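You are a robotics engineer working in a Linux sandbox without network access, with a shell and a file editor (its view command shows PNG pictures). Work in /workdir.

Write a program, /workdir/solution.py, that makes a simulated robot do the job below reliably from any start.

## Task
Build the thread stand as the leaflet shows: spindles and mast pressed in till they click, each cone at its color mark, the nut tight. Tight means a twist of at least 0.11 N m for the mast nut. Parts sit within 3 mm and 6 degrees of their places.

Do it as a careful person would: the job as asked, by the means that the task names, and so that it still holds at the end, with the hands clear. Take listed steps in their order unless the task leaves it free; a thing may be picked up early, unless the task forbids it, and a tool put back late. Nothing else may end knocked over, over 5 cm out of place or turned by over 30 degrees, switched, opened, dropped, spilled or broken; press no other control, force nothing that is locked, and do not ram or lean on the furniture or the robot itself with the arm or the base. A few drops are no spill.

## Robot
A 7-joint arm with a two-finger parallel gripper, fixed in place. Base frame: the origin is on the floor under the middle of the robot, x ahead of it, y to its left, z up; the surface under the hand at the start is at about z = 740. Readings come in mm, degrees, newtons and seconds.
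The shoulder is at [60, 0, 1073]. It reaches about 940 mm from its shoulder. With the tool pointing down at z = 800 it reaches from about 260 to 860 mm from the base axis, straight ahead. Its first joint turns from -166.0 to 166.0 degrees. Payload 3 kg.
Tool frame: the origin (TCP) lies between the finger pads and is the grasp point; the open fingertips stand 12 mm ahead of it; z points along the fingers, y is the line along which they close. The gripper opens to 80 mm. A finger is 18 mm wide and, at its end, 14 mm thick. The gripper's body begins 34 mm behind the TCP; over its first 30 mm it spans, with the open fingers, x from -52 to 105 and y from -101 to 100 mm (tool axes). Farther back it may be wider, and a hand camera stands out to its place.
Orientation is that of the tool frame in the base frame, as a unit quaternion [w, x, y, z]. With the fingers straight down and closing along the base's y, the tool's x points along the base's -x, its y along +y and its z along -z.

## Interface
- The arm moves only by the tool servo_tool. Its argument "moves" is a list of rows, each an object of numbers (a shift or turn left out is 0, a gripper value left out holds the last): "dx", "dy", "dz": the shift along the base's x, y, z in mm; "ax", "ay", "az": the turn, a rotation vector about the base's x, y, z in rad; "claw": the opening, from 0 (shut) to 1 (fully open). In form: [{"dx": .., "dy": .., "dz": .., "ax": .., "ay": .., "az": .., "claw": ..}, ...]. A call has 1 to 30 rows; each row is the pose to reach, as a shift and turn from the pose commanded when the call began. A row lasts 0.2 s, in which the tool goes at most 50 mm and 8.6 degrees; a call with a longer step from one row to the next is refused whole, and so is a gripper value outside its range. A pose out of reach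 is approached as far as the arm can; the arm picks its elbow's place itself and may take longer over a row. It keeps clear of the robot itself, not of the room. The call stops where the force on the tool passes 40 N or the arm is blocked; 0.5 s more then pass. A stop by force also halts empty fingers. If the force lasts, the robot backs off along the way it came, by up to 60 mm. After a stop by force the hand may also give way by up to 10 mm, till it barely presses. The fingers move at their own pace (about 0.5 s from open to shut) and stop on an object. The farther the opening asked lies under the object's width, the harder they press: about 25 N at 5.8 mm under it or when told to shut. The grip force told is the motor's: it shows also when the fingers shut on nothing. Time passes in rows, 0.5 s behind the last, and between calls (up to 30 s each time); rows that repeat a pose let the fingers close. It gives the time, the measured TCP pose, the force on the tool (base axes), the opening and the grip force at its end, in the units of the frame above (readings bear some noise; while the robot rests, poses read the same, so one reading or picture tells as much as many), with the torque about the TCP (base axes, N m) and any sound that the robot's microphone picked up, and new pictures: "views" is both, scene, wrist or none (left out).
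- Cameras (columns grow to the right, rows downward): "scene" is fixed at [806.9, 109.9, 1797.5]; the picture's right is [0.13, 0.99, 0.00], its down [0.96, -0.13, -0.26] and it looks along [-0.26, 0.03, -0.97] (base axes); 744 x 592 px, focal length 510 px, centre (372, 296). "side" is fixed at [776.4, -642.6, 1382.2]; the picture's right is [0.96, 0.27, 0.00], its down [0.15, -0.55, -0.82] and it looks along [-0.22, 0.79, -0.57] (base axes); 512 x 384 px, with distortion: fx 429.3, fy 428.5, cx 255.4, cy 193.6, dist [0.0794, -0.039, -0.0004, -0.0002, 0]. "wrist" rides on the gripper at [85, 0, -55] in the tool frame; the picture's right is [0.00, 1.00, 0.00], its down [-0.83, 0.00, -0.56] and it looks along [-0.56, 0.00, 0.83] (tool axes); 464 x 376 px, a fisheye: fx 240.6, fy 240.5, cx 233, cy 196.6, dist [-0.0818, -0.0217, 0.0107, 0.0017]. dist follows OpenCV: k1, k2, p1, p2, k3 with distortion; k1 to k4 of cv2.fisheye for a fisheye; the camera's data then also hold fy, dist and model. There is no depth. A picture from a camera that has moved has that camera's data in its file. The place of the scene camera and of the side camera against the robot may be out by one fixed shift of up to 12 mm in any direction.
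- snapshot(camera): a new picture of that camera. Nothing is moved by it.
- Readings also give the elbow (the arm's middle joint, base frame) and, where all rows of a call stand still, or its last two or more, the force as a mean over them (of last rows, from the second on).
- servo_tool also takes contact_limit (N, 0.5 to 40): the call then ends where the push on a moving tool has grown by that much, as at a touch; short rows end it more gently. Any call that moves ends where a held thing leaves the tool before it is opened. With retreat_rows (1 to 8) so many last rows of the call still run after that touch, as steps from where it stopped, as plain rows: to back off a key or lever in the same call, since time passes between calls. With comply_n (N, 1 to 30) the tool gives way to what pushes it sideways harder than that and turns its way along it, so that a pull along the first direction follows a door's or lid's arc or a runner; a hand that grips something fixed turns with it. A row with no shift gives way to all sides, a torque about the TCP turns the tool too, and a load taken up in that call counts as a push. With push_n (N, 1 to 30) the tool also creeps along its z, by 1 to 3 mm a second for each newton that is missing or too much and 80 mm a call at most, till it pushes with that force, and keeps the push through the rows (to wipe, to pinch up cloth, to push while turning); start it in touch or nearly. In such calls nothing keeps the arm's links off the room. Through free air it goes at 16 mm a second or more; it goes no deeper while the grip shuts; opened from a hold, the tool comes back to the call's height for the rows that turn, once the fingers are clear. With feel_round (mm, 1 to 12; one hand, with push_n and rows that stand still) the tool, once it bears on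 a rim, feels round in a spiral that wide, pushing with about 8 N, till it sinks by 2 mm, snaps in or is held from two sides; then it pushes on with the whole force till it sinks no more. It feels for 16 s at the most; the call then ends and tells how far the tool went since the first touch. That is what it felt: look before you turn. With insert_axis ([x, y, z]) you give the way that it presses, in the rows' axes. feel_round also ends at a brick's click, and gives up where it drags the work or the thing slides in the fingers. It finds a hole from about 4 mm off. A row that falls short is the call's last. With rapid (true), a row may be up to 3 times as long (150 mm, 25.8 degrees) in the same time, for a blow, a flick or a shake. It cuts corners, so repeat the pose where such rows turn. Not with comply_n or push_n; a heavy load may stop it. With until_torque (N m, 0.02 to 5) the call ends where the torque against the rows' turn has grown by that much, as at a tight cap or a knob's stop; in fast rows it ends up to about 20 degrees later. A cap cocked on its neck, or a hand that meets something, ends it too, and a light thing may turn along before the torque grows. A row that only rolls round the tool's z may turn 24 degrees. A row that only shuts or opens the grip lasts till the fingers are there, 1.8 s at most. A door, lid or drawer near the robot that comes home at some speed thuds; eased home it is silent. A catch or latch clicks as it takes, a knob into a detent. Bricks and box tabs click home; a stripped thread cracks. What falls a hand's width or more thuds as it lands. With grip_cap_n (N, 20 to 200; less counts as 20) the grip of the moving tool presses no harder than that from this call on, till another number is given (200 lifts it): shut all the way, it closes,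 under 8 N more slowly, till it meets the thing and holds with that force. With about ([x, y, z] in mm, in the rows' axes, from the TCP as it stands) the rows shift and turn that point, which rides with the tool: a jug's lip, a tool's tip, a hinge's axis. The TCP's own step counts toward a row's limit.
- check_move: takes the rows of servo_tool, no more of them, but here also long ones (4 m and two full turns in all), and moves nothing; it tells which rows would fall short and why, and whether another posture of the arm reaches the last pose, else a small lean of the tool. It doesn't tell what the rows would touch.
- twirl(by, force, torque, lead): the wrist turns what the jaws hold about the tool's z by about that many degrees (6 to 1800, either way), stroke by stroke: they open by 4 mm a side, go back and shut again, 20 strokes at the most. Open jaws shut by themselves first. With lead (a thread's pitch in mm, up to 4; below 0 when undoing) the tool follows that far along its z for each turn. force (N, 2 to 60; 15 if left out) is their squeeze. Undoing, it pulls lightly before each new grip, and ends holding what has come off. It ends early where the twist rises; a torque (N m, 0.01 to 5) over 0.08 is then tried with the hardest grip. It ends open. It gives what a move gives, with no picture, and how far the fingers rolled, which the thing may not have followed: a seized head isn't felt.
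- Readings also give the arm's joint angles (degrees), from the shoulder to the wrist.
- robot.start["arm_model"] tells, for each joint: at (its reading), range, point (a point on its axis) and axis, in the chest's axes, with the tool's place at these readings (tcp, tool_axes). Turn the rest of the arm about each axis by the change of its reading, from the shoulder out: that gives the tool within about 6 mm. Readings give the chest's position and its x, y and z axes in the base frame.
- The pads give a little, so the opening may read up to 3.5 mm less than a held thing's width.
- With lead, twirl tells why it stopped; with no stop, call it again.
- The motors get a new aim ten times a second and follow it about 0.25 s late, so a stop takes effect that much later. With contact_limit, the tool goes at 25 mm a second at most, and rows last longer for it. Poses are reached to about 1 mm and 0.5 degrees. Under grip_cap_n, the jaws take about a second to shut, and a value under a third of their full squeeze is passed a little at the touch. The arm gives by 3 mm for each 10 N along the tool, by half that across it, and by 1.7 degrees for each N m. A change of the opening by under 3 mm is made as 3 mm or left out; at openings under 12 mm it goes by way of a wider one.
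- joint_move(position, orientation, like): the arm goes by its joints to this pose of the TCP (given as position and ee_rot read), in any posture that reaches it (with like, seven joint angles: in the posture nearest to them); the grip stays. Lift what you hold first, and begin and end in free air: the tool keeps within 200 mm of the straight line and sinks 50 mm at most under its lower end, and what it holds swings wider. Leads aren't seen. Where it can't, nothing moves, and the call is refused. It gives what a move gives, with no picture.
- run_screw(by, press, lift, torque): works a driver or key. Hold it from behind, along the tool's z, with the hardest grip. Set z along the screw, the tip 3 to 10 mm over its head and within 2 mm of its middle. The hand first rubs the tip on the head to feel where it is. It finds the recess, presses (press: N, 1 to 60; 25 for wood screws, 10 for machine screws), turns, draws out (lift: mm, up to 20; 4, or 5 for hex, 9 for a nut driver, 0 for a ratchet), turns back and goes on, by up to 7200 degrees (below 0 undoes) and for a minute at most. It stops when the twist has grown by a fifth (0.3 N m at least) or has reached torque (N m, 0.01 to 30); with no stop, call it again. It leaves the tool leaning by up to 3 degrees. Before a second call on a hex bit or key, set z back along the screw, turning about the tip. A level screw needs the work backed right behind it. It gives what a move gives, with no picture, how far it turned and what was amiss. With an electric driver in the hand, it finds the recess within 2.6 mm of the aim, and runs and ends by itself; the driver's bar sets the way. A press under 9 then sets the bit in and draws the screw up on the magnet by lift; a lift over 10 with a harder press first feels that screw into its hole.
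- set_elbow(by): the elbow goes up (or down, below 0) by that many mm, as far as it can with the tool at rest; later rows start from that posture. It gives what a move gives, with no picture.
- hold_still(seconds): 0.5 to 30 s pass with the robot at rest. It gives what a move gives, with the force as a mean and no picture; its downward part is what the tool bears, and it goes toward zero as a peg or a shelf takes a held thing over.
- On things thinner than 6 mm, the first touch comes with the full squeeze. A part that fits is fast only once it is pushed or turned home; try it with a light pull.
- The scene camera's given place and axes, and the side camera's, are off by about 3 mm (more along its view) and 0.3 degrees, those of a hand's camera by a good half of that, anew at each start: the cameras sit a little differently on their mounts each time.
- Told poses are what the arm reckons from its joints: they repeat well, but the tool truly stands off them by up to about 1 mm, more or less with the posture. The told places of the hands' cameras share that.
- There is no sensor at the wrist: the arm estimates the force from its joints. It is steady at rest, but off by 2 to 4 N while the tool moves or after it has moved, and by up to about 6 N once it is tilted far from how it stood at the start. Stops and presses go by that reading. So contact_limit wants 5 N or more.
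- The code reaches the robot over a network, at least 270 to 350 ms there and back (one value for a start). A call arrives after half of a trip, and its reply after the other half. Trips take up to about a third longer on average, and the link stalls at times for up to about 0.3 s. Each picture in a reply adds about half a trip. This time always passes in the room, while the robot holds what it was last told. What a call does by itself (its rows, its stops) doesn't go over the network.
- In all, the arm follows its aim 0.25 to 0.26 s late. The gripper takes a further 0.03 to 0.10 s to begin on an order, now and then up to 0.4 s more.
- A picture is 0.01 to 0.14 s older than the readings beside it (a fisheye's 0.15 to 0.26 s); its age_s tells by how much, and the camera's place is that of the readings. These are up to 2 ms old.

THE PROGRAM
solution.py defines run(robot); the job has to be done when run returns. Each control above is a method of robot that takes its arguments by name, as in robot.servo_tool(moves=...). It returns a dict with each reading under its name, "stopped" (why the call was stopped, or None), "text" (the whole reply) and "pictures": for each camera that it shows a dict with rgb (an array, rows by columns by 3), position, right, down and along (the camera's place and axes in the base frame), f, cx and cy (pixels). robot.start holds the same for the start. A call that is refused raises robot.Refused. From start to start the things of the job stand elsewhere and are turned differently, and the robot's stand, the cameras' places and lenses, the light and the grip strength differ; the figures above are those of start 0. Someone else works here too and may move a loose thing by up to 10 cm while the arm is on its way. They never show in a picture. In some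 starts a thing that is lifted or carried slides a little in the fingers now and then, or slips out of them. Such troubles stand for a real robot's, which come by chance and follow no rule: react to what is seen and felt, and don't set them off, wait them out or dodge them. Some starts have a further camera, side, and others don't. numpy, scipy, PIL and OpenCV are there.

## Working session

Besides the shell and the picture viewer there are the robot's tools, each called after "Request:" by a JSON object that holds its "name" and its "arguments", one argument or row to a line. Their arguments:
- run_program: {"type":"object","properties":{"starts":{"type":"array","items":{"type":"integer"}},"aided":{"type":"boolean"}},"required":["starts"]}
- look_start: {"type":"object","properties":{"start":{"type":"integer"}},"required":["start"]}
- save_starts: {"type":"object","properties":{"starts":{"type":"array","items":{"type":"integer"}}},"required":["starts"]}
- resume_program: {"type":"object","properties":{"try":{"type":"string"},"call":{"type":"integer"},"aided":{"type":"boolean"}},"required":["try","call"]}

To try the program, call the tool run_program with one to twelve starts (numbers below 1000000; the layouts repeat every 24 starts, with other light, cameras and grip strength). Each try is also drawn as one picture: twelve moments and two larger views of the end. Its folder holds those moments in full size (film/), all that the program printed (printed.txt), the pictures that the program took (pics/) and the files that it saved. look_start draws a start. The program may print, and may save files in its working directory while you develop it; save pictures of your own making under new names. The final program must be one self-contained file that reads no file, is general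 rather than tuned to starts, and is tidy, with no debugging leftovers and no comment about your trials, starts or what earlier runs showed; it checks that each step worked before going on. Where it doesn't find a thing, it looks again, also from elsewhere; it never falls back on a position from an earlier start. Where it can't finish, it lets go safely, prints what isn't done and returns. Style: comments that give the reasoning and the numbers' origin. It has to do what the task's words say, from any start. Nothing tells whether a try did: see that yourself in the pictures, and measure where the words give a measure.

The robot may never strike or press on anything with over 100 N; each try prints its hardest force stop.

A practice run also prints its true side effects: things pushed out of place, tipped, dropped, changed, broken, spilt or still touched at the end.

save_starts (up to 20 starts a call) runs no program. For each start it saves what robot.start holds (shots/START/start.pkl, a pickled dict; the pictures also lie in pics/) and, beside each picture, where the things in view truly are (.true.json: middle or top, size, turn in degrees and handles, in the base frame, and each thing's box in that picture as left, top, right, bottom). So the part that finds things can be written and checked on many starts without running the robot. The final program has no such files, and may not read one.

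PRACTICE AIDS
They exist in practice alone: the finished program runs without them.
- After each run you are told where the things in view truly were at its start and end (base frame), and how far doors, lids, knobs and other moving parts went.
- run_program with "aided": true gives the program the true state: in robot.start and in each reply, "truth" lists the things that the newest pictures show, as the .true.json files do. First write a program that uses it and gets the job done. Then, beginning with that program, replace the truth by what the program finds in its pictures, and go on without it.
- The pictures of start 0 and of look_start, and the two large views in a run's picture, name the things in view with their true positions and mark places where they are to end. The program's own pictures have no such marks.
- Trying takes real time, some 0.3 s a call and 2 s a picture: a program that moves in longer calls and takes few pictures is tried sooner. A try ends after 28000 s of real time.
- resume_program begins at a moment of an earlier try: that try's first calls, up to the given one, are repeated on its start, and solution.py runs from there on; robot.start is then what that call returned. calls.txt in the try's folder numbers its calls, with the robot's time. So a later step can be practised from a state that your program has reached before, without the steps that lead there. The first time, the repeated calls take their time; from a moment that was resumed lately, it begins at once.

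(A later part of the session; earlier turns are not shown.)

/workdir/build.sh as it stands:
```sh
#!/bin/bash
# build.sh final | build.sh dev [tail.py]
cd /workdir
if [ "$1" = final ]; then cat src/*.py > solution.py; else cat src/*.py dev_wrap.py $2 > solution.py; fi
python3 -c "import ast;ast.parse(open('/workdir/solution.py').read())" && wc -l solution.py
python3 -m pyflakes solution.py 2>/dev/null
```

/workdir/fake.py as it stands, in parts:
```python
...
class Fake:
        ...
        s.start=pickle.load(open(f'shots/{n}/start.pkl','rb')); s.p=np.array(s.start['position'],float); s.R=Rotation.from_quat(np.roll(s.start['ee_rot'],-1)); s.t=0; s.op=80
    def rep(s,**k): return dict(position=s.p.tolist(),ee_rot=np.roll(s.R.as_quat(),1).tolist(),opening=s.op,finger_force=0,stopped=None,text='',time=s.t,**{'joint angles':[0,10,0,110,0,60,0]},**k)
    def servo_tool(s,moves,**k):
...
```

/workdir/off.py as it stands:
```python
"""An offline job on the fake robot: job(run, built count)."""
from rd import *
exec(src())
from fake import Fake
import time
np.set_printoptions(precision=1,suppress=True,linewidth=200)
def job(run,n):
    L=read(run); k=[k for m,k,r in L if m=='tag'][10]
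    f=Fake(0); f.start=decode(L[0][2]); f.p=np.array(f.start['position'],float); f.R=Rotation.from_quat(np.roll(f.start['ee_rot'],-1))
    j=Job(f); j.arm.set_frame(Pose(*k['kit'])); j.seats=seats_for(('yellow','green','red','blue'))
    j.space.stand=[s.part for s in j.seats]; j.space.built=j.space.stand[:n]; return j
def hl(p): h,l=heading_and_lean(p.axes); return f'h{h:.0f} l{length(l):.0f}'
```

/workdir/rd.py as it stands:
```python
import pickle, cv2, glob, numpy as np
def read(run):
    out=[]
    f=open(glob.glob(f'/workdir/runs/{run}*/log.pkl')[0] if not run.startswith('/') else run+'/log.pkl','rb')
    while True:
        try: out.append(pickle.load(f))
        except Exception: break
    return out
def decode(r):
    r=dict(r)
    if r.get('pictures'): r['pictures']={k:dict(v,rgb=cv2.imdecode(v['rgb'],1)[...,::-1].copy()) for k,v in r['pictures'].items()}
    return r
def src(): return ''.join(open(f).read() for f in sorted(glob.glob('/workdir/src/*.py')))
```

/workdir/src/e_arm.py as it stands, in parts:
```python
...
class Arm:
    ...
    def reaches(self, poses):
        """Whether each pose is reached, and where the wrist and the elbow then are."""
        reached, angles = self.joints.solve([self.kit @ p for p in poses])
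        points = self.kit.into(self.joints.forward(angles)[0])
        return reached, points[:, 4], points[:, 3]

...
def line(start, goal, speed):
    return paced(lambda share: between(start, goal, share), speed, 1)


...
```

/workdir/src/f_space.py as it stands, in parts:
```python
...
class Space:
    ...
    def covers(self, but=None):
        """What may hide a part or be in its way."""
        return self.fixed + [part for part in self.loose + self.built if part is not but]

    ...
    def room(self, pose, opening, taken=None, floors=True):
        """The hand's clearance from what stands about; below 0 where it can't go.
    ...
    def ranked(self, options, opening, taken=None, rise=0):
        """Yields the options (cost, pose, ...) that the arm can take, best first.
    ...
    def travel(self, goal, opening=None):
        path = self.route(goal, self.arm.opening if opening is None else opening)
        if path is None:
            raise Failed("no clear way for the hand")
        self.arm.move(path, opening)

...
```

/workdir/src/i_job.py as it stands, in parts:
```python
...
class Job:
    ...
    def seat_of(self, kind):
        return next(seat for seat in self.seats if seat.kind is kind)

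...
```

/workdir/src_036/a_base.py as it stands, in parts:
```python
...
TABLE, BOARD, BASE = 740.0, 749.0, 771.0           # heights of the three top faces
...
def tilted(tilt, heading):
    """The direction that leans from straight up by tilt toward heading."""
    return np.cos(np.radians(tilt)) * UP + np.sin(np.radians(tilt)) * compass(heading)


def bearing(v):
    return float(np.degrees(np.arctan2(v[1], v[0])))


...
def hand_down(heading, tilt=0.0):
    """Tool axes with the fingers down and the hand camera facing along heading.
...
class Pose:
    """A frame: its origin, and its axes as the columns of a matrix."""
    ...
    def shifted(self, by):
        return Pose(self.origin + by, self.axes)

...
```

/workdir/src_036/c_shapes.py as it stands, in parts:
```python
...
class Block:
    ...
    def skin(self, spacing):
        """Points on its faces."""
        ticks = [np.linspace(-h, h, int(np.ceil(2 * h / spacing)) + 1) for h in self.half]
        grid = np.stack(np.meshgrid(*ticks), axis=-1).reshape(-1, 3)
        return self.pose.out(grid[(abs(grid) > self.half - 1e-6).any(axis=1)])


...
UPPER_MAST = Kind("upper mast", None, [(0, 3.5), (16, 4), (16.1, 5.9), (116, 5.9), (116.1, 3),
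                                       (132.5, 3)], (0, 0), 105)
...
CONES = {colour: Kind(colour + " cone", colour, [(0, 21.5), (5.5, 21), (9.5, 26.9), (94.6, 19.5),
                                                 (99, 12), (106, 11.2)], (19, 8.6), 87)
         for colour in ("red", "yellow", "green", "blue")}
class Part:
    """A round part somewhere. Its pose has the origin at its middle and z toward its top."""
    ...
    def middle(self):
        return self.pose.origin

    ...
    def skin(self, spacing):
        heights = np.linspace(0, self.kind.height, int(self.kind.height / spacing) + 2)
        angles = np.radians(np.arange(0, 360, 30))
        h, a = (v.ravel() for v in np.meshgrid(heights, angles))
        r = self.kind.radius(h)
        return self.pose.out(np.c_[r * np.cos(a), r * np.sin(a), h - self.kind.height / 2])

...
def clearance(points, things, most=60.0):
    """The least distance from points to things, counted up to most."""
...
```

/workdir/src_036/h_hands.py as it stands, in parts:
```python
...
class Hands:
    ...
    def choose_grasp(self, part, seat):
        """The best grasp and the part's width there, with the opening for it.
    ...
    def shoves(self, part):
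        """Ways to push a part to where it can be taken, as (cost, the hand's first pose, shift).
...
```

```bash
cd /workdir; cat > gap.py <<'E'
from off import *
import sys
which,seed=sys.argv[1],int(sys.argv[2])
j=job('025_start147',17 if which=='mast' else 16); j.space.loose=[]
j.space.travel(Pose([0,-200,1000],hand_down(90)))
kind=UPPER_MAST if which=='mast' else CONES['blue']
seat=j.seat_of(kind)
rng=np.random.default_rng(seed); res=[]
tilt,h=min(kind.rests,key=lambda r:abs(r[0]-90))
while len(res)<int(sys.argv[3]):
    p=Part(kind,[rng.uniform(-170,170),rng.uniform(-57,28),BOARD+h],tilted(tilt,rng.uniform(0,360)))
    if clearance(p.skin(5),j.space.covers()+j.space.floors[2:],5)<0: continue
    j.space.loose=[p]; t=time.time()
    try: j.hands.choose_grasp(p,seat); r='grasp'
    except Blocked:
        r='NONE'; without=copy(j.space); without.loose=[]
        for _,start,shift in islice(j.space.ranked(j.hands.shoves(p),0,p),150):
            way=line(start,start.shifted(shift),10)
            if all(without.room(q,0)>0 for q in way) and j.arm.reaches(way)[0].all(): r=f'shove {shift}'; break
    res.append(r)
    if r!='grasp': print(p.middle[:2],round(bearing(p.axis)),r,round(time.time()-t),flush=True)
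print({k:sum(r.startswith(k) for r in res) for k in('grasp','shove','NONE')})
E
export OMP_NUM_THREADS=1; timeout 560 python3 gap.py mast 1 30 > /tmp/o1 2>&1 & OMP_NUM_THREADS=1 timeout 560 python3 gap.py cone 2 20 > /tmp/o2 2>&1; wait; cat /tmp/o1 /tmp/o2
```

```text
Traceback (most recent call last):
  File "/workdir/gap.py", line 5, in <module>
    j.space.travel(Pose([0,-200,1000],hand_down(90)))
    ~~~~~~~~~~~~~~^^^^^^^^^^^^^^^^^^^^^^^^^^^^^^^^^^^
  File "<string>", line 1640, in travel
  File "<string>", line 1284, in move
KeyError: 'force'
Traceback (most recent call last):
  File "/workdir/gap.py", line 5, in <module>
    j.space.travel(Pose([0,-200,1000],hand_down(90)))
    ~~~~~~~~~~~~~~^^^^^^^^^^^^^^^^^^^^^^^^^^^^^^^^^^^
  File "<string>", line 1640, in travel
  File "<string>", line 1284, in move
KeyError: 'force'
```

```bash
cd /workdir; grep -n "finger_force" fake.py; sed -i "s/finger_force=/force=[0,0,0],finger_force=/; s/'finger_force':/'force':[0,0,0],'finger_force':/" fake.py
export OMP_NUM_THREADS=1; timeout 560 python3 gap.py mast 1 30 > /tmp/o1 2>&1 & OMP_NUM_THREADS=1 timeout 560 python3 gap.py cone 2 20 > /tmp/o2 2>&1; wait; cat /tmp/o1 /tmp/o2
```

```text
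8:    def rep(s,**k): return dict(position=s.p.tolist(),ee_rot=np.roll(s.R.as_quat(),1).tolist(),opening=s.op,finger_force=0,stopped=None,text='',time=s.t,**{'joint angles':[0,10,0,110,0,60,0]},**k)
[-75.9 -43.3] -11 NONE 5
[-18.1 -25.4] 172 NONE 15
[-123.1   26.6] 1 NONE 19
[18.3 21.7] 1 NONE 23
[  6.1 -46.1] -171 NONE 6
{'grasp': 25, 'shove': 0, 'NONE': 5}
[21.4  8.5] 23 NONE 47
[158.5  14.8] -174 NONE 30
[-28.2  -6.8] -27 NONE 41
[ 1.9 17.5] 178 NONE 56
{'grasp': 16, 'shove': 0, 'NONE': 4}
```

```bash
cd /workdir; awk 'length>100{print FILENAME": "FNR}' src/*.py; ./build.sh dev
```

```text
2871 solution.py
```

Request:
{"name": "run_program", "arguments": {
  "starts": [165,166,167,168,169,170,171,172,173,174,175,176]
}}

```text
start 165: the program ran to its end; ended at 1107 s after 768 calls; force stops 0; side effects: none; picture: runs/038_start165/film.png
truly, at the start (base frame, mm): foam pad middle [27.0, 429.0, 751.0], turned 124.0 degrees; cone holder middle [-73.0, 605.0, 768.0], turned 37.0 degrees; yellow thread cone middle [683.0, 538.0, 802.0], turned 43.0 degrees; foam pad middle [128.0, 569.0, 753.0], turned 175.0 degrees; cone holder middle [256.0, 479.0, 768.0], turned 29.0 degrees; green thread cone middle [565.0, 667.0, 802.0], turned 0.0 degrees; foam pad middle [156.0, 428.0, 751.0], turned 175.0 degrees; cone holder middle [359.0, 449.0, 768.0], turned 83.0 degrees; red thread cone middle [565.0, 562.0, 802.0], turned 0.0 degrees; foam pad middle [120.0, 645.0, 753.0], turned 34.0 degrees; cone holder middle [486.0, 499.0, 768.0], turned -83.0 degrees; blue thread cone middle [700.0, 642.0, 802.0], turned -13.0 degrees; thread guide bar middle [330.0, 722.0, 765.0], turned 0.0 degrees; spindle middle [-55.0, 712.0, 794.0], turned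 0.0 degrees; spindle middle [-15.0, 712.0, 794.0], turned 0.0 degrees; spindle middle [25.0, 712.0, 794.0], turned 0.0 degrees
truly, at the end (base frame, mm): foam pad middle [367.0, 596.0, 775.0], turned 85.0 degrees; cone holder middle [218.0, 596.0, 799.0], turned -7.0 degrees; yellow thread cone middle [217.0, 597.0, 833.0], turned 70.0 degrees; foam pad middle [293.0, 594.0, 775.0], turned 158.0 degrees; cone holder middle [368.0, 596.0, 799.0], turned -27.0 degrees; green thread cone middle [292.0, 595.0, 833.0], turned 132.0 degrees; foam pad middle [442.0, 594.0, 775.0], turned 121.0 degrees; cone holder middle [292.0, 595.0, 799.0], turned 84.0 degrees; red thread cone middle [367.0, 597.0, 833.0], turned -1.0 degrees; foam pad middle [218.0, 595.0, 775.0], turned 62.0 degrees; cone holder middle [443.0, 595.0, 799.0], turned -99.0 degrees; blue thread cone middle [619.0, 642.0, 771.0], turned -98.0 degrees; thread guide bar middle [-170.0, 531.0, 744.0], turned -90.0 degrees; spindle middle [443.0, 595.0, 800.0], turned -47.0 degrees; spindle middle [368.0, 595.0, 800.0], turned -31.0 degrees; spindle middle [293.0, 595.0, 800.0], turned -31.0 degrees
blue cone: it slipped out of the fingers
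blue cone: the hand met something on its way down
blue cone: the hand met something on its way down
blue cone: the hand met something on its way down
blue cone: the arm fell short of its pose
blue cone: the hand met something on its way down
blue cone: the arm was stopped: stopped in row 11: the arm was blocked; the commanded pose is now the measured one
blue cone: the arm was stopped: stopped in row 11: the arm was blocked; the commanded pose is now the measured one
blue cone: the arm was stopped: stopped in row 11: the arm was blocked; the commanded pose is now the measured one
blue cone: the arm fell short of its pose
blue cone: the arm was stopped: stopped in row 11: the arm was blocked; the commanded pose is now the measured one
blue cone: the arm was stopped: stopped in row 11: the arm was blocked (forearm on something outside); the commanded pose is now the measured one
blue cone: the arm was stopped: stopped in row 11: the arm was blocked; the commanded pose is now the measured one
blue cone: the arm fell short of its pose
blue cone: the arm was stopped: stopped in row 11: the arm was blocked; the commanded pose is now the measured one
blue cone: the arm was stopped: stopped in row 11: the arm was blocked; the commanded pose is now the measured one
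blue cone: the arm was stopped: stopped in row 11: the arm was blocked; the commanded pose is now the measured one
blue cone: the arm was stopped: stopped in row 11: the arm was blocked; the commanded pose is now the measured one
blue cone: the arm was stopped: stopped in row 30: the arm was blocked; the commanded pose is now the measured one
blue cone: the arm was stopped: stopped in row 11: the arm was blocked; the commanded pose is now the measured one
Stopped: the blue cone could not be fitted.
Not fitted: blue cone, upper mast, guide bar, nut.
calls 768 time 1107 real 1390

start 166: the program ran to its end; ended at 1092 s after 613 calls; force stops 0; side effects: none; picture: runs/038_start166/film.png
truly, at the start (base frame, mm): foam pad middle [471.0, 556.0, 750.0], turned -1.0 degrees; cone holder middle [214.0, 397.0, 768.0], turned 158.0 degrees; yellow thread cone middle [794.0, -159.0, 802.0], turned -32.0 degrees; foam pad middle [416.0, 429.0, 753.0], turned 172.0 degrees; cone holder middle [391.0, 210.0, 768.0], turned 6.0 degrees; green thread cone middle [800.0, 72.0, 802.0], turned -45.0 degrees; foam pad middle [266.0, 339.0, 753.0], turned 118.0 degrees; cone holder middle [273.0, 208.0, 754.0], turned 136.0 degrees; red thread cone middle [726.0, -2.0, 802.0], turned -45.0 degrees; foam pad middle [405.0, 325.0, 753.0], turned -140.0 degrees; cone holder middle [569.0, 69.0, 768.0], turned -164.0 degrees; blue thread cone middle [896.0, -39.0, 802.0], turned -131.0 degrees; thread guide bar middle [673.0, 277.0, 765.0], turned -45.0 degrees; spindle middle [394.0, 542.0, 794.0], turned -45.0 degrees; spindle middle [422.0, 514.0, 794.0], turned -45.0 degrees; spindle middle [450.0, 486.0, 794.0], turned -45.0 degrees
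truly, at the end (base frame, mm): foam pad middle [610.0, 161.0, 775.0], turned -45.0 degrees; cone holder middle [503.0, 267.0, 799.0], turned 98.0 degrees; yellow thread cone middle [502.0, 267.0, 833.0], turned 13.0 degrees; foam pad middle [664.0, 108.0, 775.0], turned 127.0 degrees; cone holder middle [557.0, 214.0, 799.0], turned -11.0 degrees; green thread cone middle [556.0, 214.0, 833.0], turned 1.0 degrees; foam pad middle [504.0, 267.0, 775.0], turned 103.0 degrees; cone holder middle [663.0, 109.0, 799.0], turned -70.0 degrees; red thread cone middle [608.0, 161.0, 833.0], turned -30.0 degrees; foam pad middle [557.0, 214.0, 775.0], turned -156.0 degrees; cone holder middle [609.0, 161.0, 799.0], turned -178.0 degrees; blue thread cone middle [663.0, 109.0, 833.0], turned -86.0 degrees; thread guide bar middle [617.0, 220.0, 975.0], turned -45.0 degrees; spindle middle [557.0, 214.0, 800.0], turned -88.0 degrees; spindle middle [610.0, 161.0, 800.0], turned -88.0 degrees; spindle middle [504.0, 267.0, 800.0], turned -60.0 degrees
The thread stand is built.
calls 613 time 1092 real 1507

start 167: the program ran to its end; ended at 487 s after 314 calls; force stops 0; side effects: none; picture: runs/038_start167/film.png
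truly, at the start (base frame, mm): foam pad middle [339.0, 367.0, 753.0], turned 12.0 degrees; cone holder middle [390.0, 101.0, 768.0], turned 89.0 degrees; yellow thread cone middle [833.0, -136.0, 802.0], turned -124.0 degrees; foam pad middle [384.0, 194.0, 753.0], turned -154.0 degrees; cone holder middle [602.0, -153.0, 759.0], turned -87.0 degrees; green thread cone middle [800.0, 1.0, 802.0], turned -45.0 degrees; foam pad middle [441.0, 509.0, 750.0], turned -109.0 degrees; cone holder middle [469.0, 19.0, 768.0], turned -56.0 degrees; red thread cone middle [726.0, -73.0, 802.0], turned -45.0 degrees; foam pad middle [318.0, 247.0, 753.0], turned -123.0 degrees; cone holder middle [549.0, -36.0, 768.0], turned 58.0 degrees; blue thread cone middle [910.0, -52.0, 802.0], turned -127.0 degrees; thread guide bar middle [673.0, 206.0, 765.0], turned -45.0 degrees; spindle middle [394.0, 472.0, 794.0], turned -45.0 degrees; spindle middle [422.0, 443.0, 794.0], turned -45.0 degrees; spindle middle [450.0, 415.0, 794.0], turned -45.0 degrees
truly, at the end (base frame, mm): foam pad middle [339.0, 367.0, 753.0], turned 12.0 degrees; cone holder middle [390.0, 101.0, 768.0], turned 89.0 degrees; yellow thread cone middle [833.0, -136.0, 802.0], turned -124.0 degrees; foam pad middle [384.0, 194.0, 753.0], turned -154.0 degrees; cone holder middle [602.0, -153.0, 759.0], turned -87.0 degrees; green thread cone middle [800.0, 1.0, 802.0], turned -45.0 degrees; foam pad middle [441.0, 509.0, 750.0], turned -109.0 degrees; cone holder middle [469.0, 19.0, 768.0], turned -56.0 degrees; red thread cone middle [726.0, -73.0, 802.0], turned -45.0 degrees; foam pad middle [318.0, 247.0, 753.0], turned -123.0 degrees; cone holder middle [549.0, -36.0, 768.0], turned 58.0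 degrees; blue thread cone middle [910.0, -52.0, 802.0], turned -127.0 degrees; thread guide bar middle [636.0, 189.0, 753.0], turned -42.0 degrees; spindle middle [394.0, 472.0, 794.0], turned -45.0 degrees; spindle middle [422.0, 443.0, 794.0], turned -45.0 degrees; spindle middle [450.0, 415.0, 794.0], turned -45.0 degrees
guide bar: it slipped out of the fingers
guide bar: the hand can't get at it
guide bar: the hand can't get at it
guide bar: the hand can't get at it
guide bar: the hand can't get at it
guide bar: the hand can't get at it
guide bar: the hand can't get at it
guide bar: the hand can't get at it
guide bar: the hand can't get at it
guide bar: the hand can't get at it
guide bar: the hand can't get at it
guide bar: the hand can't get at it
guide bar: the hand can't get at it
guide bar: the hand can't get at it
guide bar: the hand can't get at it
guide bar: the hand can't get at it
guide bar: the hand can't get at it
guide bar: the hand can't get at it
guide bar: the hand can't get at it
guide bar: the hand can't get at it
Stopped: the guide bar could not be fitted.
Not fitted: spindle, spindle, spindle, spindle, foam pad, foam pad, foam pad, foam pad, cone holder, cone holder, cone holder, cone holder, lower mast, yellow cone, green cone, red cone, blue cone, upper mast, guide bar, nut.
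calls 314 time 487 real 481

start 168: the program ran to its end; ended at 1641 s after 861 calls; force stops 0; side effects: none; picture: runs/038_start168/film.png
truly, at the start (base frame, mm): foam pad middle [370.0, 483.0, 753.0], turned -49.0 degrees; cone holder middle [379.0, 215.0, 768.0], turned 179.0 degrees; yellow thread cone middle [806.0, -137.0, 802.0], turned -66.0 degrees; foam pad middle [467.0, 351.0, 753.0], turned 126.0 degrees; cone holder middle [283.0, 195.0, 754.0], turned -44.0 degrees; green thread cone middle [800.0, 72.0, 802.0], turned -45.0 degrees; foam pad middle [272.0, 445.0, 753.0], turned -148.0 degrees; cone holder middle [439.0, 132.0, 768.0], turned 9.0 degrees; red thread cone middle [726.0, -2.0, 802.0], turned -45.0 degrees; foam pad middle [339.0, 378.0, 753.0], turned -155.0 degrees; cone holder middle [613.0, 12.0, 768.0], turned -10.0 degrees; blue thread cone middle [923.0, 51.0, 802.0], turned 125.0 degrees; thread guide bar middle [673.0, 277.0, 765.0], turned -45.0 degrees; spindle middle [394.0, 542.0, 794.0], turned -45.0 degrees; spindle middle [422.0, 514.0, 794.0], turned -45.0 degrees; spindle middle [450.0, 486.0, 794.0], turned -45.0 degrees
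truly, at the end (base frame, mm): foam pad middle [609.0, 160.0, 775.0], turned -95.0 degrees; cone holder middle [557.0, 214.0, 799.0], turned -178.0 degrees; yellow thread cone middle [505.0, 268.0, 833.0], turned -21.0 degrees; foam pad middle [662.0, 108.0, 775.0], turned 126.0 degrees; cone holder middle [663.0, 108.0, 799.0], turned 174.0 degrees; green thread cone middle [558.0, 214.0, 833.0], turned -75.0 degrees; foam pad middle [504.0, 266.0, 775.0], turned 141.0 degrees; cone holder middle [504.0, 267.0, 799.0], turned 26.0 degrees; red thread cone middle [610.0, 162.0, 833.0], turned 60.0 degrees; foam pad middle [556.0, 214.0, 775.0], turned 165.0 degrees; cone holder middle [610.0, 161.0, 799.0], turned 50.0 degrees; blue thread cone middle [663.0, 109.0, 833.0], turned -160.0 degrees; thread guide bar middle [616.0, 219.0, 975.0], turned -45.0 degrees; spindle middle [610.0, 161.0, 800.0], turned -90.0 degrees; spindle middle [557.0, 214.0, 800.0], turned -77.0 degrees; spindle middle [663.0, 108.0, 800.0], turned -88.0 degrees
spindle: it slipped out of the fingers
foam pad: it isn't where it was last seen
cone holder: it slipped out of the fingers
cone holder: the fingers closed to 0 mm
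lower mast: it slipped out of the fingers
lower mast: it has not clicked yet and needs a new hold from above
The thread stand is built.
calls 861 time 1641 real 2189

start 169: the program ran to its end; ended at 1059 s after 582 calls; force stops 0; side effects: none; picture: runs/038_start169/film.png
truly, at the start (base frame, mm): foam pad middle [34.0, 619.0, 751.0], turned 0.0 degrees; cone holder middle [407.0, 236.0, 754.0], turned -159.0 degrees; yellow thread cone middle [771.0, 344.0, 802.0], turned -24.0 degrees; foam pad middle [128.0, 507.0, 753.0], turned 100.0 degrees; cone holder middle [619.0, 270.0, 763.0], turned -27.0 degrees; green thread cone middle [615.0, 517.0, 802.0], turned 0.0 degrees; foam pad middle [35.0, 339.0, 753.0], turned 109.0 degrees; cone holder middle [312.0, 306.0, 768.0], turned 78.0 degrees; red thread cone middle [615.0, 412.0, 802.0], turned 0.0 degrees; foam pad middle [156.0, 387.0, 753.0], turned 39.0 degrees; cone holder middle [547.0, 318.0, 768.0], turned 34.0 degrees; blue thread cone middle [775.0, 545.0, 802.0], turned -118.0 degrees; thread guide bar middle [380.0, 572.0, 765.0], turned 0.0 degrees; spindle middle [-5.0, 562.0, 794.0], turned 0.0 degrees; spindle middle [35.0, 562.0, 794.0], turned 0.0 degrees; spindle middle [75.0, 562.0, 794.0], turned 0.0 degrees
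truly, at the end (base frame, mm): foam pad middle [417.0, 444.0, 775.0], turned -45.0 degrees; cone holder middle [492.0, 445.0, 799.0], turned -38.0 degrees; yellow thread cone middle [267.0, 446.0, 833.0], turned 6.0 degrees; foam pad middle [492.0, 445.0, 775.0], turned 45.0 degrees; cone holder middle [417.0, 445.0, 799.0], turned 31.0 degrees; green thread cone middle [341.0, 445.0, 833.0], turned 60.0 degrees; foam pad middle [343.0, 444.0, 775.0], turned 98.0 degrees; cone holder middle [342.0, 445.0, 799.0], turned 92.0 degrees; red thread cone middle [416.0, 445.0, 833.0], turned 15.0 degrees; foam pad middle [267.0, 445.0, 775.0], turned 27.0 degrees; cone holder middle [267.0, 445.0, 799.0], turned 33.0 degrees; blue thread cone middle [491.0, 446.0, 833.0], turned -44.0 degrees; thread guide bar middle [380.0, 491.0, 975.0], turned 180.0 degrees; spindle middle [493.0, 445.0, 800.0], turned -47.0 degrees; spindle middle [418.0, 445.0, 800.0], turned -47.0 degrees; spindle middle [343.0, 445.0, 800.0], turned -32.0 degrees
The thread stand is built.
calls 582 time 1058 real 1490

start 170: the program ran to its end; ended at 1272 s after 747 calls; force stops 0; side effects: none; picture: runs/038_start170/film.png
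truly, at the start (base frame, mm): foam pad middle [291.0, 610.0, 753.0], turned -45.0 degrees; cone holder middle [328.0, 341.0, 768.0], turned -68.0 degrees; yellow thread cone middle [745.0, 62.0, 802.0], turned 164.0 degrees; foam pad middle [379.0, 516.0, 753.0], turned 96.0 degrees; cone holder middle [212.0, 479.0, 768.0], turned -73.0 degrees; green thread cone middle [730.0, 214.0, 802.0], turned -45.0 degrees; foam pad middle [138.0, 536.0, 753.0], turned 101.0 degrees; cone holder middle [332.0, 220.0, 754.0], turned 139.0 degrees; red thread cone middle [655.0, 139.0, 802.0], turned -45.0 degrees; foam pad middle [278.0, 411.0, 753.0], turned -104.0 degrees; cone holder middle [585.0, 115.0, 768.0], turned 10.0 degrees; blue thread cone middle [858.0, 129.0, 802.0], turned 15.0 degrees; thread guide bar middle [602.0, 419.0, 765.0], turned -45.0 degrees; spindle middle [323.0, 684.0, 794.0], turned -45.0 degrees; spindle middle [351.0, 655.0, 794.0], turned -45.0 degrees; spindle middle [380.0, 627.0, 794.0], turned -45.0 degrees
truly, at the end (base frame, mm): foam pad middle [487.0, 355.0, 775.0], turned -89.0 degrees; cone holder middle [486.0, 355.0, 799.0], turned -67.0 degrees; yellow thread cone middle [435.0, 409.0, 833.0], turned -151.0 degrees; foam pad middle [539.0, 302.0, 775.0], turned -108.0 degrees; cone holder middle [434.0, 408.0, 799.0], turned -106.0 degrees; green thread cone middle [485.0, 355.0, 833.0], turned -14.0 degrees; foam pad middle [592.0, 250.0, 775.0], turned 74.0 degrees; cone holder middle [592.0, 250.0, 799.0], turned -140.0 degrees; red thread cone middle [539.0, 303.0, 833.0], turned -29.0 degrees; foam pad middle [433.0, 408.0, 775.0], turned -58.0 degrees; cone holder middle [539.0, 303.0, 799.0], turned 40.0 degrees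; blue thread cone middle [592.0, 251.0, 833.0], turned 31.0 degrees; thread guide bar middle [544.0, 362.0, 975.0], turned -45.0 degrees; spindle middle [592.0, 249.0, 800.0], turned -91.0 degrees; spindle middle [486.0, 355.0, 800.0], turned -77.0 degrees; spindle middle [539.0, 302.0, 800.0], turned -77.0 degrees
spindle: it slipped out of the fingers
foam pad: it slipped out of the fingers
foam pad: it slipped out of the fingers
foam pad: it slipped out of the fingers
foam pad: it slipped out of the fingers
foam pad: it slipped out of the fingers
The thread stand is built.
calls 747 time 1272 real 1637

start 171: the program ran to its end; ended at 1004 s after 575 calls; force stops 0; side effects: none; picture: runs/038_start171/film.png
truly, at the start (base frame, mm): foam pad middle [316.0, 359.0, 753.0], turned 144.0 degrees; cone holder middle [435.0, 118.0, 768.0], turned 120.0 degrees; yellow thread cone middle [848.0, -98.0, 802.0], turned -176.0 degrees; foam pad middle [424.0, 431.0, 753.0], turned -36.0 degrees; cone holder middle [513.0, -35.0, 754.0], turned -42.0 degrees; green thread cone middle [800.0, 72.0, 802.0], turned -45.0 degrees; foam pad middle [217.0, 404.0, 753.0], turned 116.0 degrees; cone holder middle [288.0, 264.0, 768.0], turned 178.0 degrees; red thread cone middle [726.0, -2.0, 802.0], turned -45.0 degrees; foam pad middle [404.0, 325.0, 753.0], turned 74.0 degrees; cone holder middle [579.0, 57.0, 768.0], turned -7.0 degrees; blue thread cone middle [922.0, -1.0, 802.0], turned 24.0 degrees; thread guide bar middle [673.0, 277.0, 765.0], turned -45.0 degrees; spindle middle [394.0, 542.0, 794.0], turned -45.0 degrees; spindle middle [422.0, 514.0, 794.0], turned -45.0 degrees; spindle middle [450.0, 486.0, 794.0], turned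 -45.0 degrees
truly, at the end (base frame, mm): foam pad middle [504.0, 266.0, 775.0], turned 126.0 degrees; cone holder middle [504.0, 267.0, 799.0], turned 136.0 degrees; yellow thread cone middle [503.0, 268.0, 833.0], turned -146.0 degrees; foam pad middle [610.0, 161.0, 775.0], turned -74.0 degrees; cone holder middle [663.0, 108.0, 799.0], turned 147.0 degrees; green thread cone middle [556.0, 215.0, 833.0], turned -2.0 degrees; foam pad middle [663.0, 107.0, 775.0], turned 91.0 degrees; cone holder middle [557.0, 214.0, 799.0], turned -180.0 degrees; red thread cone middle [610.0, 162.0, 833.0], turned -29.0 degrees; foam pad middle [557.0, 215.0, 775.0], turned 54.0 degrees; cone holder middle [610.0, 162.0, 799.0], turned 9.0 degrees; blue thread cone middle [663.0, 110.0, 833.0], turned 99.0 degrees; thread guide bar middle [617.0, 220.0, 975.0], turned -45.0 degrees; spindle middle [557.0, 214.0, 800.0], turned -88.0 degrees; spindle middle [610.0, 161.0, 800.0], turned -88.0 degrees; spindle middle [663.0, 108.0, 800.0], turned -88.0 degrees
The thread stand is built.
calls 575 time 1004 real 1465

start 172: the program ran to its end; ended at 1013 s after 558 calls; force stops 0; side effects: none; picture: runs/038_start172/film.png
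truly, at the start (base frame, mm): foam pad middle [292.0, 342.0, 753.0], turned 52.0 degrees; cone holder middle [503.0, 132.0, 768.0], turned -145.0 degrees; yellow thread cone middle [879.0, -66.0, 802.0], turned 79.0 degrees; foam pad middle [504.0, 391.0, 753.0], turned 61.0 degrees; cone holder middle [362.0, 269.0, 768.0], turned -147.0 degrees; green thread cone middle [836.0, 107.0, 802.0], turned -45.0 degrees; foam pad middle [359.0, 410.0, 753.0], turned 21.0 degrees; cone holder middle [406.0, 228.0, 768.0], turned 20.0 degrees; red thread cone middle [762.0, 33.0, 802.0], turned -45.0 degrees; foam pad middle [457.0, 481.0, 753.0], turned -114.0 degrees; cone holder middle [627.0, 32.0, 768.0], turned -94.0 degrees; blue thread cone middle [924.0, 5.0, 802.0], turned -125.0 degrees; thread guide bar middle [709.0, 313.0, 765.0], turned -45.0 degrees; spindle middle [429.0, 578.0, 794.0], turned -45.0 degrees; spindle middle [458.0, 549.0, 794.0], turned -45.0 degrees; spindle middle [486.0, 521.0, 794.0], turned -45.0 degrees
truly, at the end (base frame, mm): foam pad middle [592.0, 249.0, 775.0], turned 18.0 degrees; cone holder middle [592.0, 249.0, 799.0], turned -145.0 degrees; yellow thread cone middle [540.0, 303.0, 833.0], turned 106.0 degrees; foam pad middle [646.0, 197.0, 775.0], turned 54.0 degrees; cone holder middle [699.0, 143.0, 799.0], turned -177.0 degrees; green thread cone middle [593.0, 250.0, 833.0], turned -75.0 degrees; foam pad middle [539.0, 302.0, 775.0], turned -39.0 degrees; cone holder middle [646.0, 196.0, 799.0], turned 21.0 degrees; red thread cone middle [646.0, 197.0, 833.0], turned 60.0 degrees; foam pad middle [698.0, 144.0, 775.0], turned -159.0 degrees; cone holder middle [539.0, 303.0, 799.0], turned -94.0 degrees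; blue thread cone middle [699.0, 144.0, 833.0], turned -50.0 degrees; thread guide bar middle [652.0, 256.0, 975.0], turned 137.0 degrees; spindle middle [645.0, 196.0, 800.0], turned -88.0 degrees; spindle middle [592.0, 249.0, 800.0], turned -73.0 degrees; spindle middle [698.0, 143.0, 800.0], turned -88.0 degrees
The thread stand is built.
calls 558 time 1013 real 1509

start 173: the program ran to its end; ended at 1084 s after 631 calls; force stops 0; side effects: none; picture: runs/038_start173/film.png
truly, at the start (base frame, mm): foam pad middle [351.0, 426.0, 753.0], turned 173.0 degrees; cone holder middle [435.0, -27.0, 754.0], turned 145.0 degrees; yellow thread cone middle [823.0, -204.0, 802.0], turned -175.0 degrees; foam pad middle [509.0, 436.0, 751.0], turned -120.0 degrees; cone holder middle [310.0, 140.0, 759.0], turned -33.0 degrees; green thread cone middle [800.0, 1.0, 802.0], turned -45.0 degrees; foam pad middle [295.0, 309.0, 753.0], turned 5.0 degrees; cone holder middle [265.0, 189.0, 759.0], turned 91.0 degrees; red thread cone middle [726.0, -73.0, 802.0], turned -45.0 degrees; foam pad middle [371.0, 189.0, 753.0], turned 97.0 degrees; cone holder middle [578.0, -37.0, 768.0], turned -45.0 degrees; blue thread cone middle [928.0, -68.0, 802.0], turned -177.0 degrees; thread guide bar middle [673.0, 206.0, 765.0], turned -45.0 degrees; spindle middle [394.0, 472.0, 794.0], turned -45.0 degrees; spindle middle [422.0, 443.0, 794.0], turned -45.0 degrees; spindle middle [450.0, 415.0, 794.0], turned -45.0 degrees
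truly, at the end (base frame, mm): foam pad middle [610.0, 90.0, 775.0], turned 128.0 degrees; cone holder middle [663.0, 38.0, 799.0], turned -114.0 degrees; yellow thread cone middle [505.0, 196.0, 833.0], turned -130.0 degrees; foam pad middle [662.0, 37.0, 775.0], turned -151.0 degrees; cone holder middle [558.0, 143.0, 799.0], turned -47.0 degrees; green thread cone middle [557.0, 144.0, 833.0], turned -1.0 degrees; foam pad middle [504.0, 196.0, 775.0], turned 6.0 degrees; cone holder middle [610.0, 90.0, 799.0], turned 69.0 degrees; red thread cone middle [610.0, 90.0, 833.0], turned -30.0 degrees; foam pad middle [556.0, 143.0, 775.0], turned -44.0 degrees; cone holder middle [504.0, 196.0, 799.0], turned -21.0 degrees; blue thread cone middle [663.0, 39.0, 833.0], turned -117.0 degrees; thread guide bar middle [616.0, 149.0, 975.0], turned -45.0 degrees; spindle middle [610.0, 90.0, 800.0], turned -89.0 degrees; spindle middle [663.0, 37.0, 800.0], turned -103.0 degrees; spindle middle [504.0, 196.0, 800.0], turned -60.0 degrees
foam pad: it slipped out of the fingers
foam pad: it did not go on
The thread stand is built.
calls 631 time 1084 real 1564

start 174: the program ran to its end; ended at 992 s after 578 calls; force stops 0; side effects: none; picture: runs/038_start174/film.png
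truly, at the start (base frame, mm): foam pad middle [22.0, 529.0, 753.0], turned 124.0 degrees; cone holder middle [94.0, 470.0, 763.0], turned 125.0 degrees; yellow thread cone middle [674.0, 542.0, 802.0], turned 28.0 degrees; foam pad middle [-14.0, 628.0, 753.0], turned -129.0 degrees; cone holder middle [160.0, 436.0, 754.0], turned 14.0 degrees; green thread cone middle [515.0, 717.0, 802.0], turned 0.0 degrees; foam pad middle [-132.0, 651.0, 753.0], turned -75.0 degrees; cone holder middle [383.0, 499.0, 768.0], turned -72.0 degrees; red thread cone middle [515.0, 612.0, 802.0], turned 0.0 degrees; foam pad middle [67.0, 618.0, 753.0], turned 95.0 degrees; cone holder middle [451.0, 551.0, 768.0], turned 12.0 degrees; blue thread cone middle [647.0, 654.0, 802.0], turned 165.0 degrees; thread guide bar middle [280.0, 772.0, 765.0], turned 0.0 degrees; spindle middle [-105.0, 762.0, 794.0], turned 0.0 degrees; spindle middle [-65.0, 762.0, 794.0], turned 0.0 degrees; spindle middle [-25.0, 762.0, 794.0], turned 0.0 degrees
truly, at the end (base frame, mm): foam pad middle [168.0, 645.0, 775.0], turned 94.0 degrees; cone holder middle [318.0, 645.0, 799.0], turned 112.0 degrees; yellow thread cone middle [167.0, 646.0, 833.0], turned 74.0 degrees; foam pad middle [243.0, 645.0, 775.0], turned -156.0 degrees; cone holder middle [393.0, 646.0, 799.0], turned -21.0 degrees; green thread cone middle [241.0, 645.0, 833.0], turned 121.0 degrees; foam pad middle [393.0, 645.0, 775.0], turned -105.0 degrees; cone holder middle [167.0, 646.0, 799.0], turned -55.0 degrees; red thread cone middle [317.0, 645.0, 833.0], turned 16.0 degrees; foam pad middle [318.0, 645.0, 775.0], turned 79.0 degrees; cone holder middle [242.0, 645.0, 799.0], turned -17.0 degrees; blue thread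 cone middle [392.0, 647.0, 833.0], turned -134.0 degrees; thread guide bar middle [280.0, 692.0, 975.0], turned 180.0 degrees; spindle middle [318.0, 645.0, 800.0], turned -29.0 degrees; spindle middle [243.0, 645.0, 800.0], turned -29.0 degrees; spindle middle [393.0, 645.0, 800.0], turned -44.0 degrees
The thread stand is built.
calls 578 time 992 real 1438

start 175: the program ran to its end; ended at 1088 s after 605 calls; force stops 0; side effects: none; picture: runs/038_start175/film.png
truly, at the start (base frame, mm): foam pad middle [34.0, 670.0, 750.0], turned 71.0 degrees; cone holder middle [106.0, 354.0, 768.0], turned -40.0 degrees; yellow thread cone middle [715.0, 462.0, 802.0], turned 0.0 degrees; foam pad middle [136.0, 540.0, 753.0], turned -33.0 degrees; cone holder middle [538.0, 343.0, 768.0], turned 83.0 degrees; green thread cone middle [615.0, 567.0, 802.0], turned 0.0 degrees; foam pad middle [29.0, 416.0, 753.0], turned 142.0 degrees; cone holder middle [290.0, 319.0, 763.0], turned 26.0 degrees; red thread cone middle [615.0, 462.0, 802.0], turned 0.0 degrees; foam pad middle [316.0, 397.0, 753.0], turned 77.0 degrees; cone holder middle [706.0, 379.0, 768.0], turned 60.0 degrees; blue thread cone middle [744.0, 578.0, 802.0], turned -121.0 degrees; thread guide bar middle [380.0, 622.0, 765.0], turned 0.0 degrees; spindle middle [-5.0, 612.0, 794.0], turned 0.0 degrees; spindle middle [35.0, 612.0, 794.0], turned 0.0 degrees; spindle middle [75.0, 612.0, 794.0], turned 0.0 degrees
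truly, at the end (base frame, mm): foam pad middle [493.0, 495.0, 775.0], turned 26.0 degrees; cone holder middle [267.0, 495.0, 799.0], turned -79.0 degrees; yellow thread cone middle [267.0, 497.0, 833.0], turned 30.0 degrees; foam pad middle [417.0, 495.0, 775.0], turned -99.0 degrees; cone holder middle [343.0, 496.0, 799.0], turned 121.0 degrees; green thread cone middle [343.0, 494.0, 833.0], turned 45.0 degrees; foam pad middle [267.0, 495.0, 775.0], turned 151.0 degrees; cone holder middle [492.0, 495.0, 799.0], turned -22.0 degrees; red thread cone middle [416.0, 494.0, 833.0], turned 22.0 degrees; foam pad middle [343.0, 495.0, 775.0], turned 99.0 degrees; cone holder middle [417.0, 495.0, 799.0], turned 66.0 degrees; blue thread cone middle [492.0, 496.0, 833.0], turned -46.0 degrees; thread guide bar middle [381.0, 542.0, 975.0], turned -180.0 degrees; spindle middle [493.0, 495.0, 800.0], turned -47.0 degrees; spindle middle [418.0, 495.0, 800.0], turned -47.0 degrees; spindle middle [343.0, 495.0, 800.0], turned -31.0 degrees
cone holder: it slipped out of the fingers
The thread stand is built.
calls 605 time 1088 real 1512

start 176: the program ran to its end; ended at 1061 s after 599 calls; force stops 0; side effects: none; picture: runs/038_start176/film.png
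truly, at the start (base frame, mm): foam pad middle [233.0, 590.0, 753.0], turned -69.0 degrees; cone holder middle [285.0, 356.0, 768.0], turned -155.0 degrees; yellow thread cone middle [769.0, 111.0, 802.0], turned -136.0 degrees; foam pad middle [310.0, 508.0, 753.0], turned -16.0 degrees; cone holder middle [171.0, 502.0, 768.0], turned 30.0 degrees; green thread cone middle [730.0, 214.0, 802.0], turned -45.0 degrees; foam pad middle [183.0, 410.0, 750.0], turned -14.0 degrees; cone holder middle [404.0, 274.0, 768.0], turned -50.0 degrees; red thread cone middle [655.0, 139.0, 802.0], turned -45.0 degrees; foam pad middle [237.0, 477.0, 753.0], turned 46.0 degrees; cone holder middle [550.0, 106.0, 768.0], turned 146.0 degrees; blue thread cone middle [856.0, 185.0, 802.0], turned -174.0 degrees; thread guide bar middle [602.0, 419.0, 765.0], turned -45.0 degrees; spindle middle [323.0, 684.0, 794.0], turned -45.0 degrees; spindle middle [351.0, 655.0, 794.0], turned -45.0 degrees; spindle middle [380.0, 627.0, 794.0], turned -45.0 degrees
truly, at the end (base frame, mm): foam pad middle [486.0, 354.0, 775.0], turned -90.0 degrees; cone holder middle [539.0, 302.0, 799.0], turned -170.0 degrees; yellow thread cone middle [433.0, 409.0, 833.0], turned -106.0 degrees; foam pad middle [433.0, 408.0, 775.0], turned -151.0 degrees; cone holder middle [486.0, 355.0, 799.0], turned 0.0 degrees; green thread cone middle [486.0, 356.0, 833.0], turned -15.0 degrees; foam pad middle [539.0, 302.0, 775.0], turned -60.0 degrees; cone holder middle [433.0, 408.0, 799.0], turned 7.0 degrees; red thread cone middle [539.0, 303.0, 833.0], turned -30.0 degrees; foam pad middle [592.0, 250.0, 775.0], turned -163.0 degrees; cone holder middle [592.0, 249.0, 799.0], turned 131.0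 degrees; blue thread cone middle [592.0, 250.0, 833.0], turned -144.0 degrees; thread guide bar middle [545.0, 362.0, 975.0], turned -45.0 degrees; spindle middle [539.0, 302.0, 800.0], turned -88.0 degrees; spindle middle [486.0, 355.0, 800.0], turned -74.0 degrees; spindle middle [592.0, 249.0, 800.0], turned -89.0 degrees
foam pad: it slipped out of the fingers
foam pad: it slipped out of the fingers
The thread stand is built.
calls 599 time 1061 real 1431
```

```bash
cd /workdir; cut -c1-200 runs/038_start167/log.txt | sed -n '1,40p' | grep -v "noted [cfnrgyb][ouerl][naterd]"; echo; grep -n "TOOK blue" runs/038_start165/log.txt; awk '/TOOK blue/{f=1} f' runs/038_start165/log.txt | cut -c1-220 | head -50
```

```text
[18 t25] kit [673.  206.6   0. ] -45.0 [0.69, 2.15, 1.23, -0.15, -0.13, 0.17] shoulder [-287.1 -579.8 1072.9]
[21 t31] marks ('yellow', 'green', 'red', 'blue')
[27 t39] rods ['spindle [-385.2   -8.9  794.5] T0.2/160', 'spindle [-344.7   -9.6  794.5] T0.2/112', 'spindle [-304.8  -10.   794.6] T0.4/80', 'spindle [-264.8  -10.2  794.6] T0.4/95', 'lower mast [-2
[30 t44] noted guide bar [' [  0.2  -0.  765.3] T0.1/-2 yaw 0.0 ']
[48 t67] noted yellow cone [' [ 355.1 -129.1  801.9] T0.0/57 ']
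[48 t67] noted blue cone [' [350.1 -15.7 802.2] T0.0/71 ']
[52 t77] look_at guide bar [  0.4   0.2 766.1] T0.4/-180 yaw -0.1 L 0.9 was [-0.2 -0.2 -0.8] 
[55 t82] look_again guide bar [ -0.1  -0.1 765.2] T0.2/178 yaw -0.2 L 0.87 was [0.5 0.3 0.9] 
[58 t86]     servo_tool {'contact_limit': 7} z 770.1 F [ 0.4 -1.3  0.5] op 31.7 []
[60 t89] TOOK guide bar head 180 lean 16 slant 0 op 22.0 24.7 load [0.2 0.  5.2]
[62 t92]     servo_tool {} z 806.9 F [-0.1 -0.1 -0.2] op 0.0 ['stopped in row 4: the held thing left the tool']
[62 t92] set_down FAILED Slipped it slipped out of the fingers
[74 t110] noted guide bar [' [-13.5 -38.5 752.7] T0.0/-64 yaw 3.2 ']
[77 t117] look_at guide bar [-13.6 -38.5 753.5] T0.1/-4 yaw 3.3 L 0.92 was [ 0.1 -0.  -0.8] 
[77 t117] SEARCH guide bar [-13.6 -38.5 753.5] T0.1/-4 yaw 3.3
[77 t117] take FAILED Blocked the hand can't get at it guide bar [-13.6 -38.5 753.5] T0.1/-4 yaw 3.3
[77 t117] make_room FAILED Lost the hand can't get at it guide bar [-13.6 -38.5 753.5] T0.1/-4 yaw 3.3
[87 t130] noted guide bar [' [-13.4 -38.5 753.1] T0.1/-2 yaw 3.3 ']
[90 t137] look_at guide bar [-13.4 -38.8 753.7] T0.1/1 yaw 3.3 L 0.92 was [ 0.   0.2 -0.6] 
[90 t137] SEARCH guide bar [-13.4 -38.8 753.7] T0.1/1 yaw 3.3
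[90 t137] take FAILED Blocked the hand can't get at it guide bar [-13.4 -38.8 753.7] T0.1/1 yaw 3.3
[90 t137] make_room FAILED Lost the hand can't get at it guide bar [-13.4 -38.8 753.7] T0.1/1 yaw 3.3
[100 t151] noted guide bar [' [-13.3 -38.5 753. ] T0.1/1 yaw 3.3 ']
[103 t158] look_at guide bar [-13.4 -38.5 753.5] T0.1/2 yaw 3.3 L 0.92 was [ 0.1 -0.  -0.5] 
[103 t158] SEARCH guide bar [-13.4 -38.5 753.5] T0.1/2 yaw 3.3
[103 t158] take FAILED Blocked the hand can't get at it guide bar [-13.4 -38.5 753.5] T0.1/2 yaw 3.3
[103 t158] make_room FAILED Lost the hand can't get at it guide bar [-13.4 -38.5 753.5] T0.1/2 yaw 3.3
[113 t171] noted guide bar [' [-13.3 -38.6 753.2] T0.1/1 yaw 3.3 ']
[116 t178] look_at guide bar [-13.3 -38.6 753.5] T0.1/2 yaw 3.3 L 0.92 was [-0.  -0.  -0.3] 
[116 t178] SEARCH guide bar [-13.3 -38.6 753.5] T0.1/2 yaw 3.3
[116 t178] take FAILED Blocked the hand can't get at it guide bar [-13.3 -38.6 753.5] T0.1/2 yaw 3.3
[116 t178] make_room FAILED Lost the hand can't get at it guide bar [-13.3 -38.6 753.5] T0.1/2 yaw 3.3
[126 t191] noted guide bar [' [-13.5 -38.6 753.1] T0.0/-2 yaw 3.3 ']
[129 t198] look_at guide bar [-13.5 -38.4 753.7] T0.0/2 yaw 3.3 L 0.92 was [-0.  -0.1 -0.6] 
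[129 t198] SEARCH guide bar [-13.5 -38.4 753.7] T0.0/2 yaw 3.3

185:[473 t705] TOOK blue cone head -135 lean 40 slant -40 op 42.3 24.1 load [ 0.8 -0.  -0.6]
[473 t705] TOOK blue cone head -135 lean 40 slant -40 op 42.3 24.1 load [ 0.8 -0.  -0.6]
[475 t710]     servo_tool {} z 832.5 F [-0.6  0.  -2.2] op 0.0 ['stopped in row 20: the held thing left the tool']
[475 t710] bring FAILED Slipped it slipped out of the fingers
[475 t710] fit FAILED Slipped it slipped out of the fingers
[487 t726] noted blue cone [' [288.8 -81.  772.8] T94.6/176 ']
[490 t735] look_at blue cone [289.6 -79.6 772.7] T96.5/176 L 0.86 was [-0.8 -1.4  0.2] 
[490 t735] SEARCH blue cone [289.6 -79.6 772.7] T96.5/176
[495 t739] look_at blue cone [289.7 -79.7 772.8] T96.6/176 L 0.85 was [-0.2  0.1 -0.1] 
[500 t745] look_again blue cone [289.3 -79.7 773.2] T97.2/176 L 0.82 was [ 0.4 -0.  -0.4] 
[505 t750]     servo_tool {'contact_limit': 7} z 827.7 F [-2.9 -1.  -2.6] op 59.6 ['stopped in row 4: the arm was blocked (forearm on something outside)']
[507 t753] take FAILED Lost the hand met something on its way down blue cone [289.6 -79.6 772.7] T96.5/176
[519 t771] noted blue cone [' [289.2 -80.7 772.6] T95.8/175 ']
[522 t782] look_at blue cone [289.7 -79.8 772.5] T96.4/176 L 0.85 was [-0.5 -0.9  0.1] 
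[522 t782] SEARCH blue cone [289.7 -79.8 772.5] T96.4/176
[527 t786] look_at blue cone [289.7 -79.7 772.6] T96.6/176 L 0.84 was [ 0.1 -0.1 -0.1] 
[532 t792] look_again blue cone [289.1 -79.6 772.6] T97.3/176 L 0.82 was [ 0.6 -0.1  0.1] 
[536 t796]     servo_tool {'contact_limit': 7} z 829.2 F [-3.7 -0.2 -2.8] op 59.6 ['stopped in row 4: the arm was blocked (forearm on something outside)']
[538 t798] take FAILED Lost the hand met something on its way down blue cone [289.7 -79.8 772.5] T96.4/176
[549 t815] noted blue cone [' [289.2 -80.6 772.7] T95.9/175 ']
[552 t826] look_at blue cone [289.7 -79.9 772.8] T96.5/176 L 0.85 was [-0.5 -0.7 -0. ] 
[552 t826] SEARCH blue cone [289.7 -79.9 772.8] T96.5/176
[557 t830] look_at blue cone [290.  -79.7 772.9] T96.4/176 L 0.85 was [-0.3 -0.2 -0.1] 
[561 t834] look_again blue cone [289.2 -79.7 772.7] T97.1/176 L 0.82 was [ 0.8 -0.   0.1] 
[565 t839]     servo_tool {'contact_limit': 7} z 821.8 F [-2.2 -0.5 -3.7] op 59.6 ['stopped in row 5: the arm was blocked (forearm on something outside)']
[567 t842] take FAILED Lost the hand met something on its way down blue cone [289.7 -79.9 772.8] T96.5/176
[577 t857] noted blue cone [' [292.4 -76.8 768.7] T99.0/170 ']
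[580 t867] look_at blue cone [289.7 -79.8 772.7] T96.5/176 L 0.85 was [ 2.7  3.  -4.1] 
[580 t867] SEARCH blue cone [289.7 -79.8 772.7] T96.5/176
[585 t872] look_at blue cone [289.6 -79.8 772.9] T96.5/176 L 0.85 was [ 0.  -0.  -0.1] 
[589 t876] look_again blue cone [288.5 -79.6 772.6] T97.2/176 L 0.82 was [ 1.1 -0.2  0.3] 
[593 t880]     servo_tool {'contact_limit': 7} z 829.3 F [-4.1 -0.3 -3.3] op 59.6 ['stopped in row 4: the arm was blocked (forearm on something outside)']
[595 t883] take FAILED Failed the arm fell short of its pose blue cone [289.7 -79.8 772.7] T96.5/176
[601 t889] look_at blue cone [289.6 -79.7 772.6] T96.8/176 L 0.84 was [-1.1  0.1 -0. ] 
[605 t894] look_again blue cone [289.1 -79.7 772.6] T97.1/176 L 0.82 was [ 0.5 -0.1 -0. ] 
[610 t899]     servo_tool {'contact_limit': 7} z 822.1 F [-3.4 -1.4 -2.4] op 59.6 ['stopped in row 5: the arm was blocked (forearm on something outside)']
[612 t902] take FAILED Lost the hand met something on its way down blue cone [288.5 -79.6 772.6] T97.2/176
[622 t917] noted blue cone [' [289.3 -80.4 772.4] T96.1/175 ']
[625 t928] look_at blue cone [289.8 -79.7 772.7] T96.5/176 L 0.86 was [-0.5 -0.8 -0.3] 
[625 t928] SEARCH blue cone [289.8 -79.7 772.7] T96.5/176
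[630 t932] look_at blue cone [289.8 -79.6 772.9] T96.3/176 L 0.84 was [ 0.  -0.  -0.2] 
[633 t937]     servo_tool {} z 828.3 F [-2.8 -0.2 -2.1] op 59.6 ['stopped in row 11: the arm was blocked']
[633 t937] take FAILED Failed the arm was stopped: stopped in row 11: the arm was blocked; the commanded pose is now the measured one blue cone [289.8 -79.7 772.7] T96.5/176
[639 t943] look_at blue cone [289.6 -79.7 772.9] T96.7/176 L 0.85 was [ 0.2  0.1 -0. ] 
[642 t947]     servo_tool {} z 830.3 F [-1.5  0.4 -2.4] op 59.6 ['stopped in row 11: the arm was blocked']
[642 t947] take FAILED Failed the arm was stopped: stopped in row 11: the arm was blocked; the commanded pose is now the measured one blue cone [289.8 -79.6 772.9] T96.3/176
[648 t953] look_at blue cone [289.7 -79.7 772.6] T96.4/176 L 0.84 was [-0.1  0.   0.2] 
[651 t958]     servo_tool {} z 830.0 F [-2.7 -1.  -1.7] op 59.6 ['stopped in row 11: the arm was blocked']
[651 t958] take FAILED Failed the arm was stopped: stopped in row 11: the arm was blocked; the commanded pose is now the measured one blue cone [289.6 -79.7 772.9] T96.7/176
[657 t964] look_at blue cone [289.4 -79.5 772.3] T96.6/176 L 0.85 was [ 0.3 -0.2  0.3] 
[662 t969] look_again blue cone [289.1 -79.5 772.6] T97.2/176 L 0.81 was [ 0.3  0.  -0.3] 
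```

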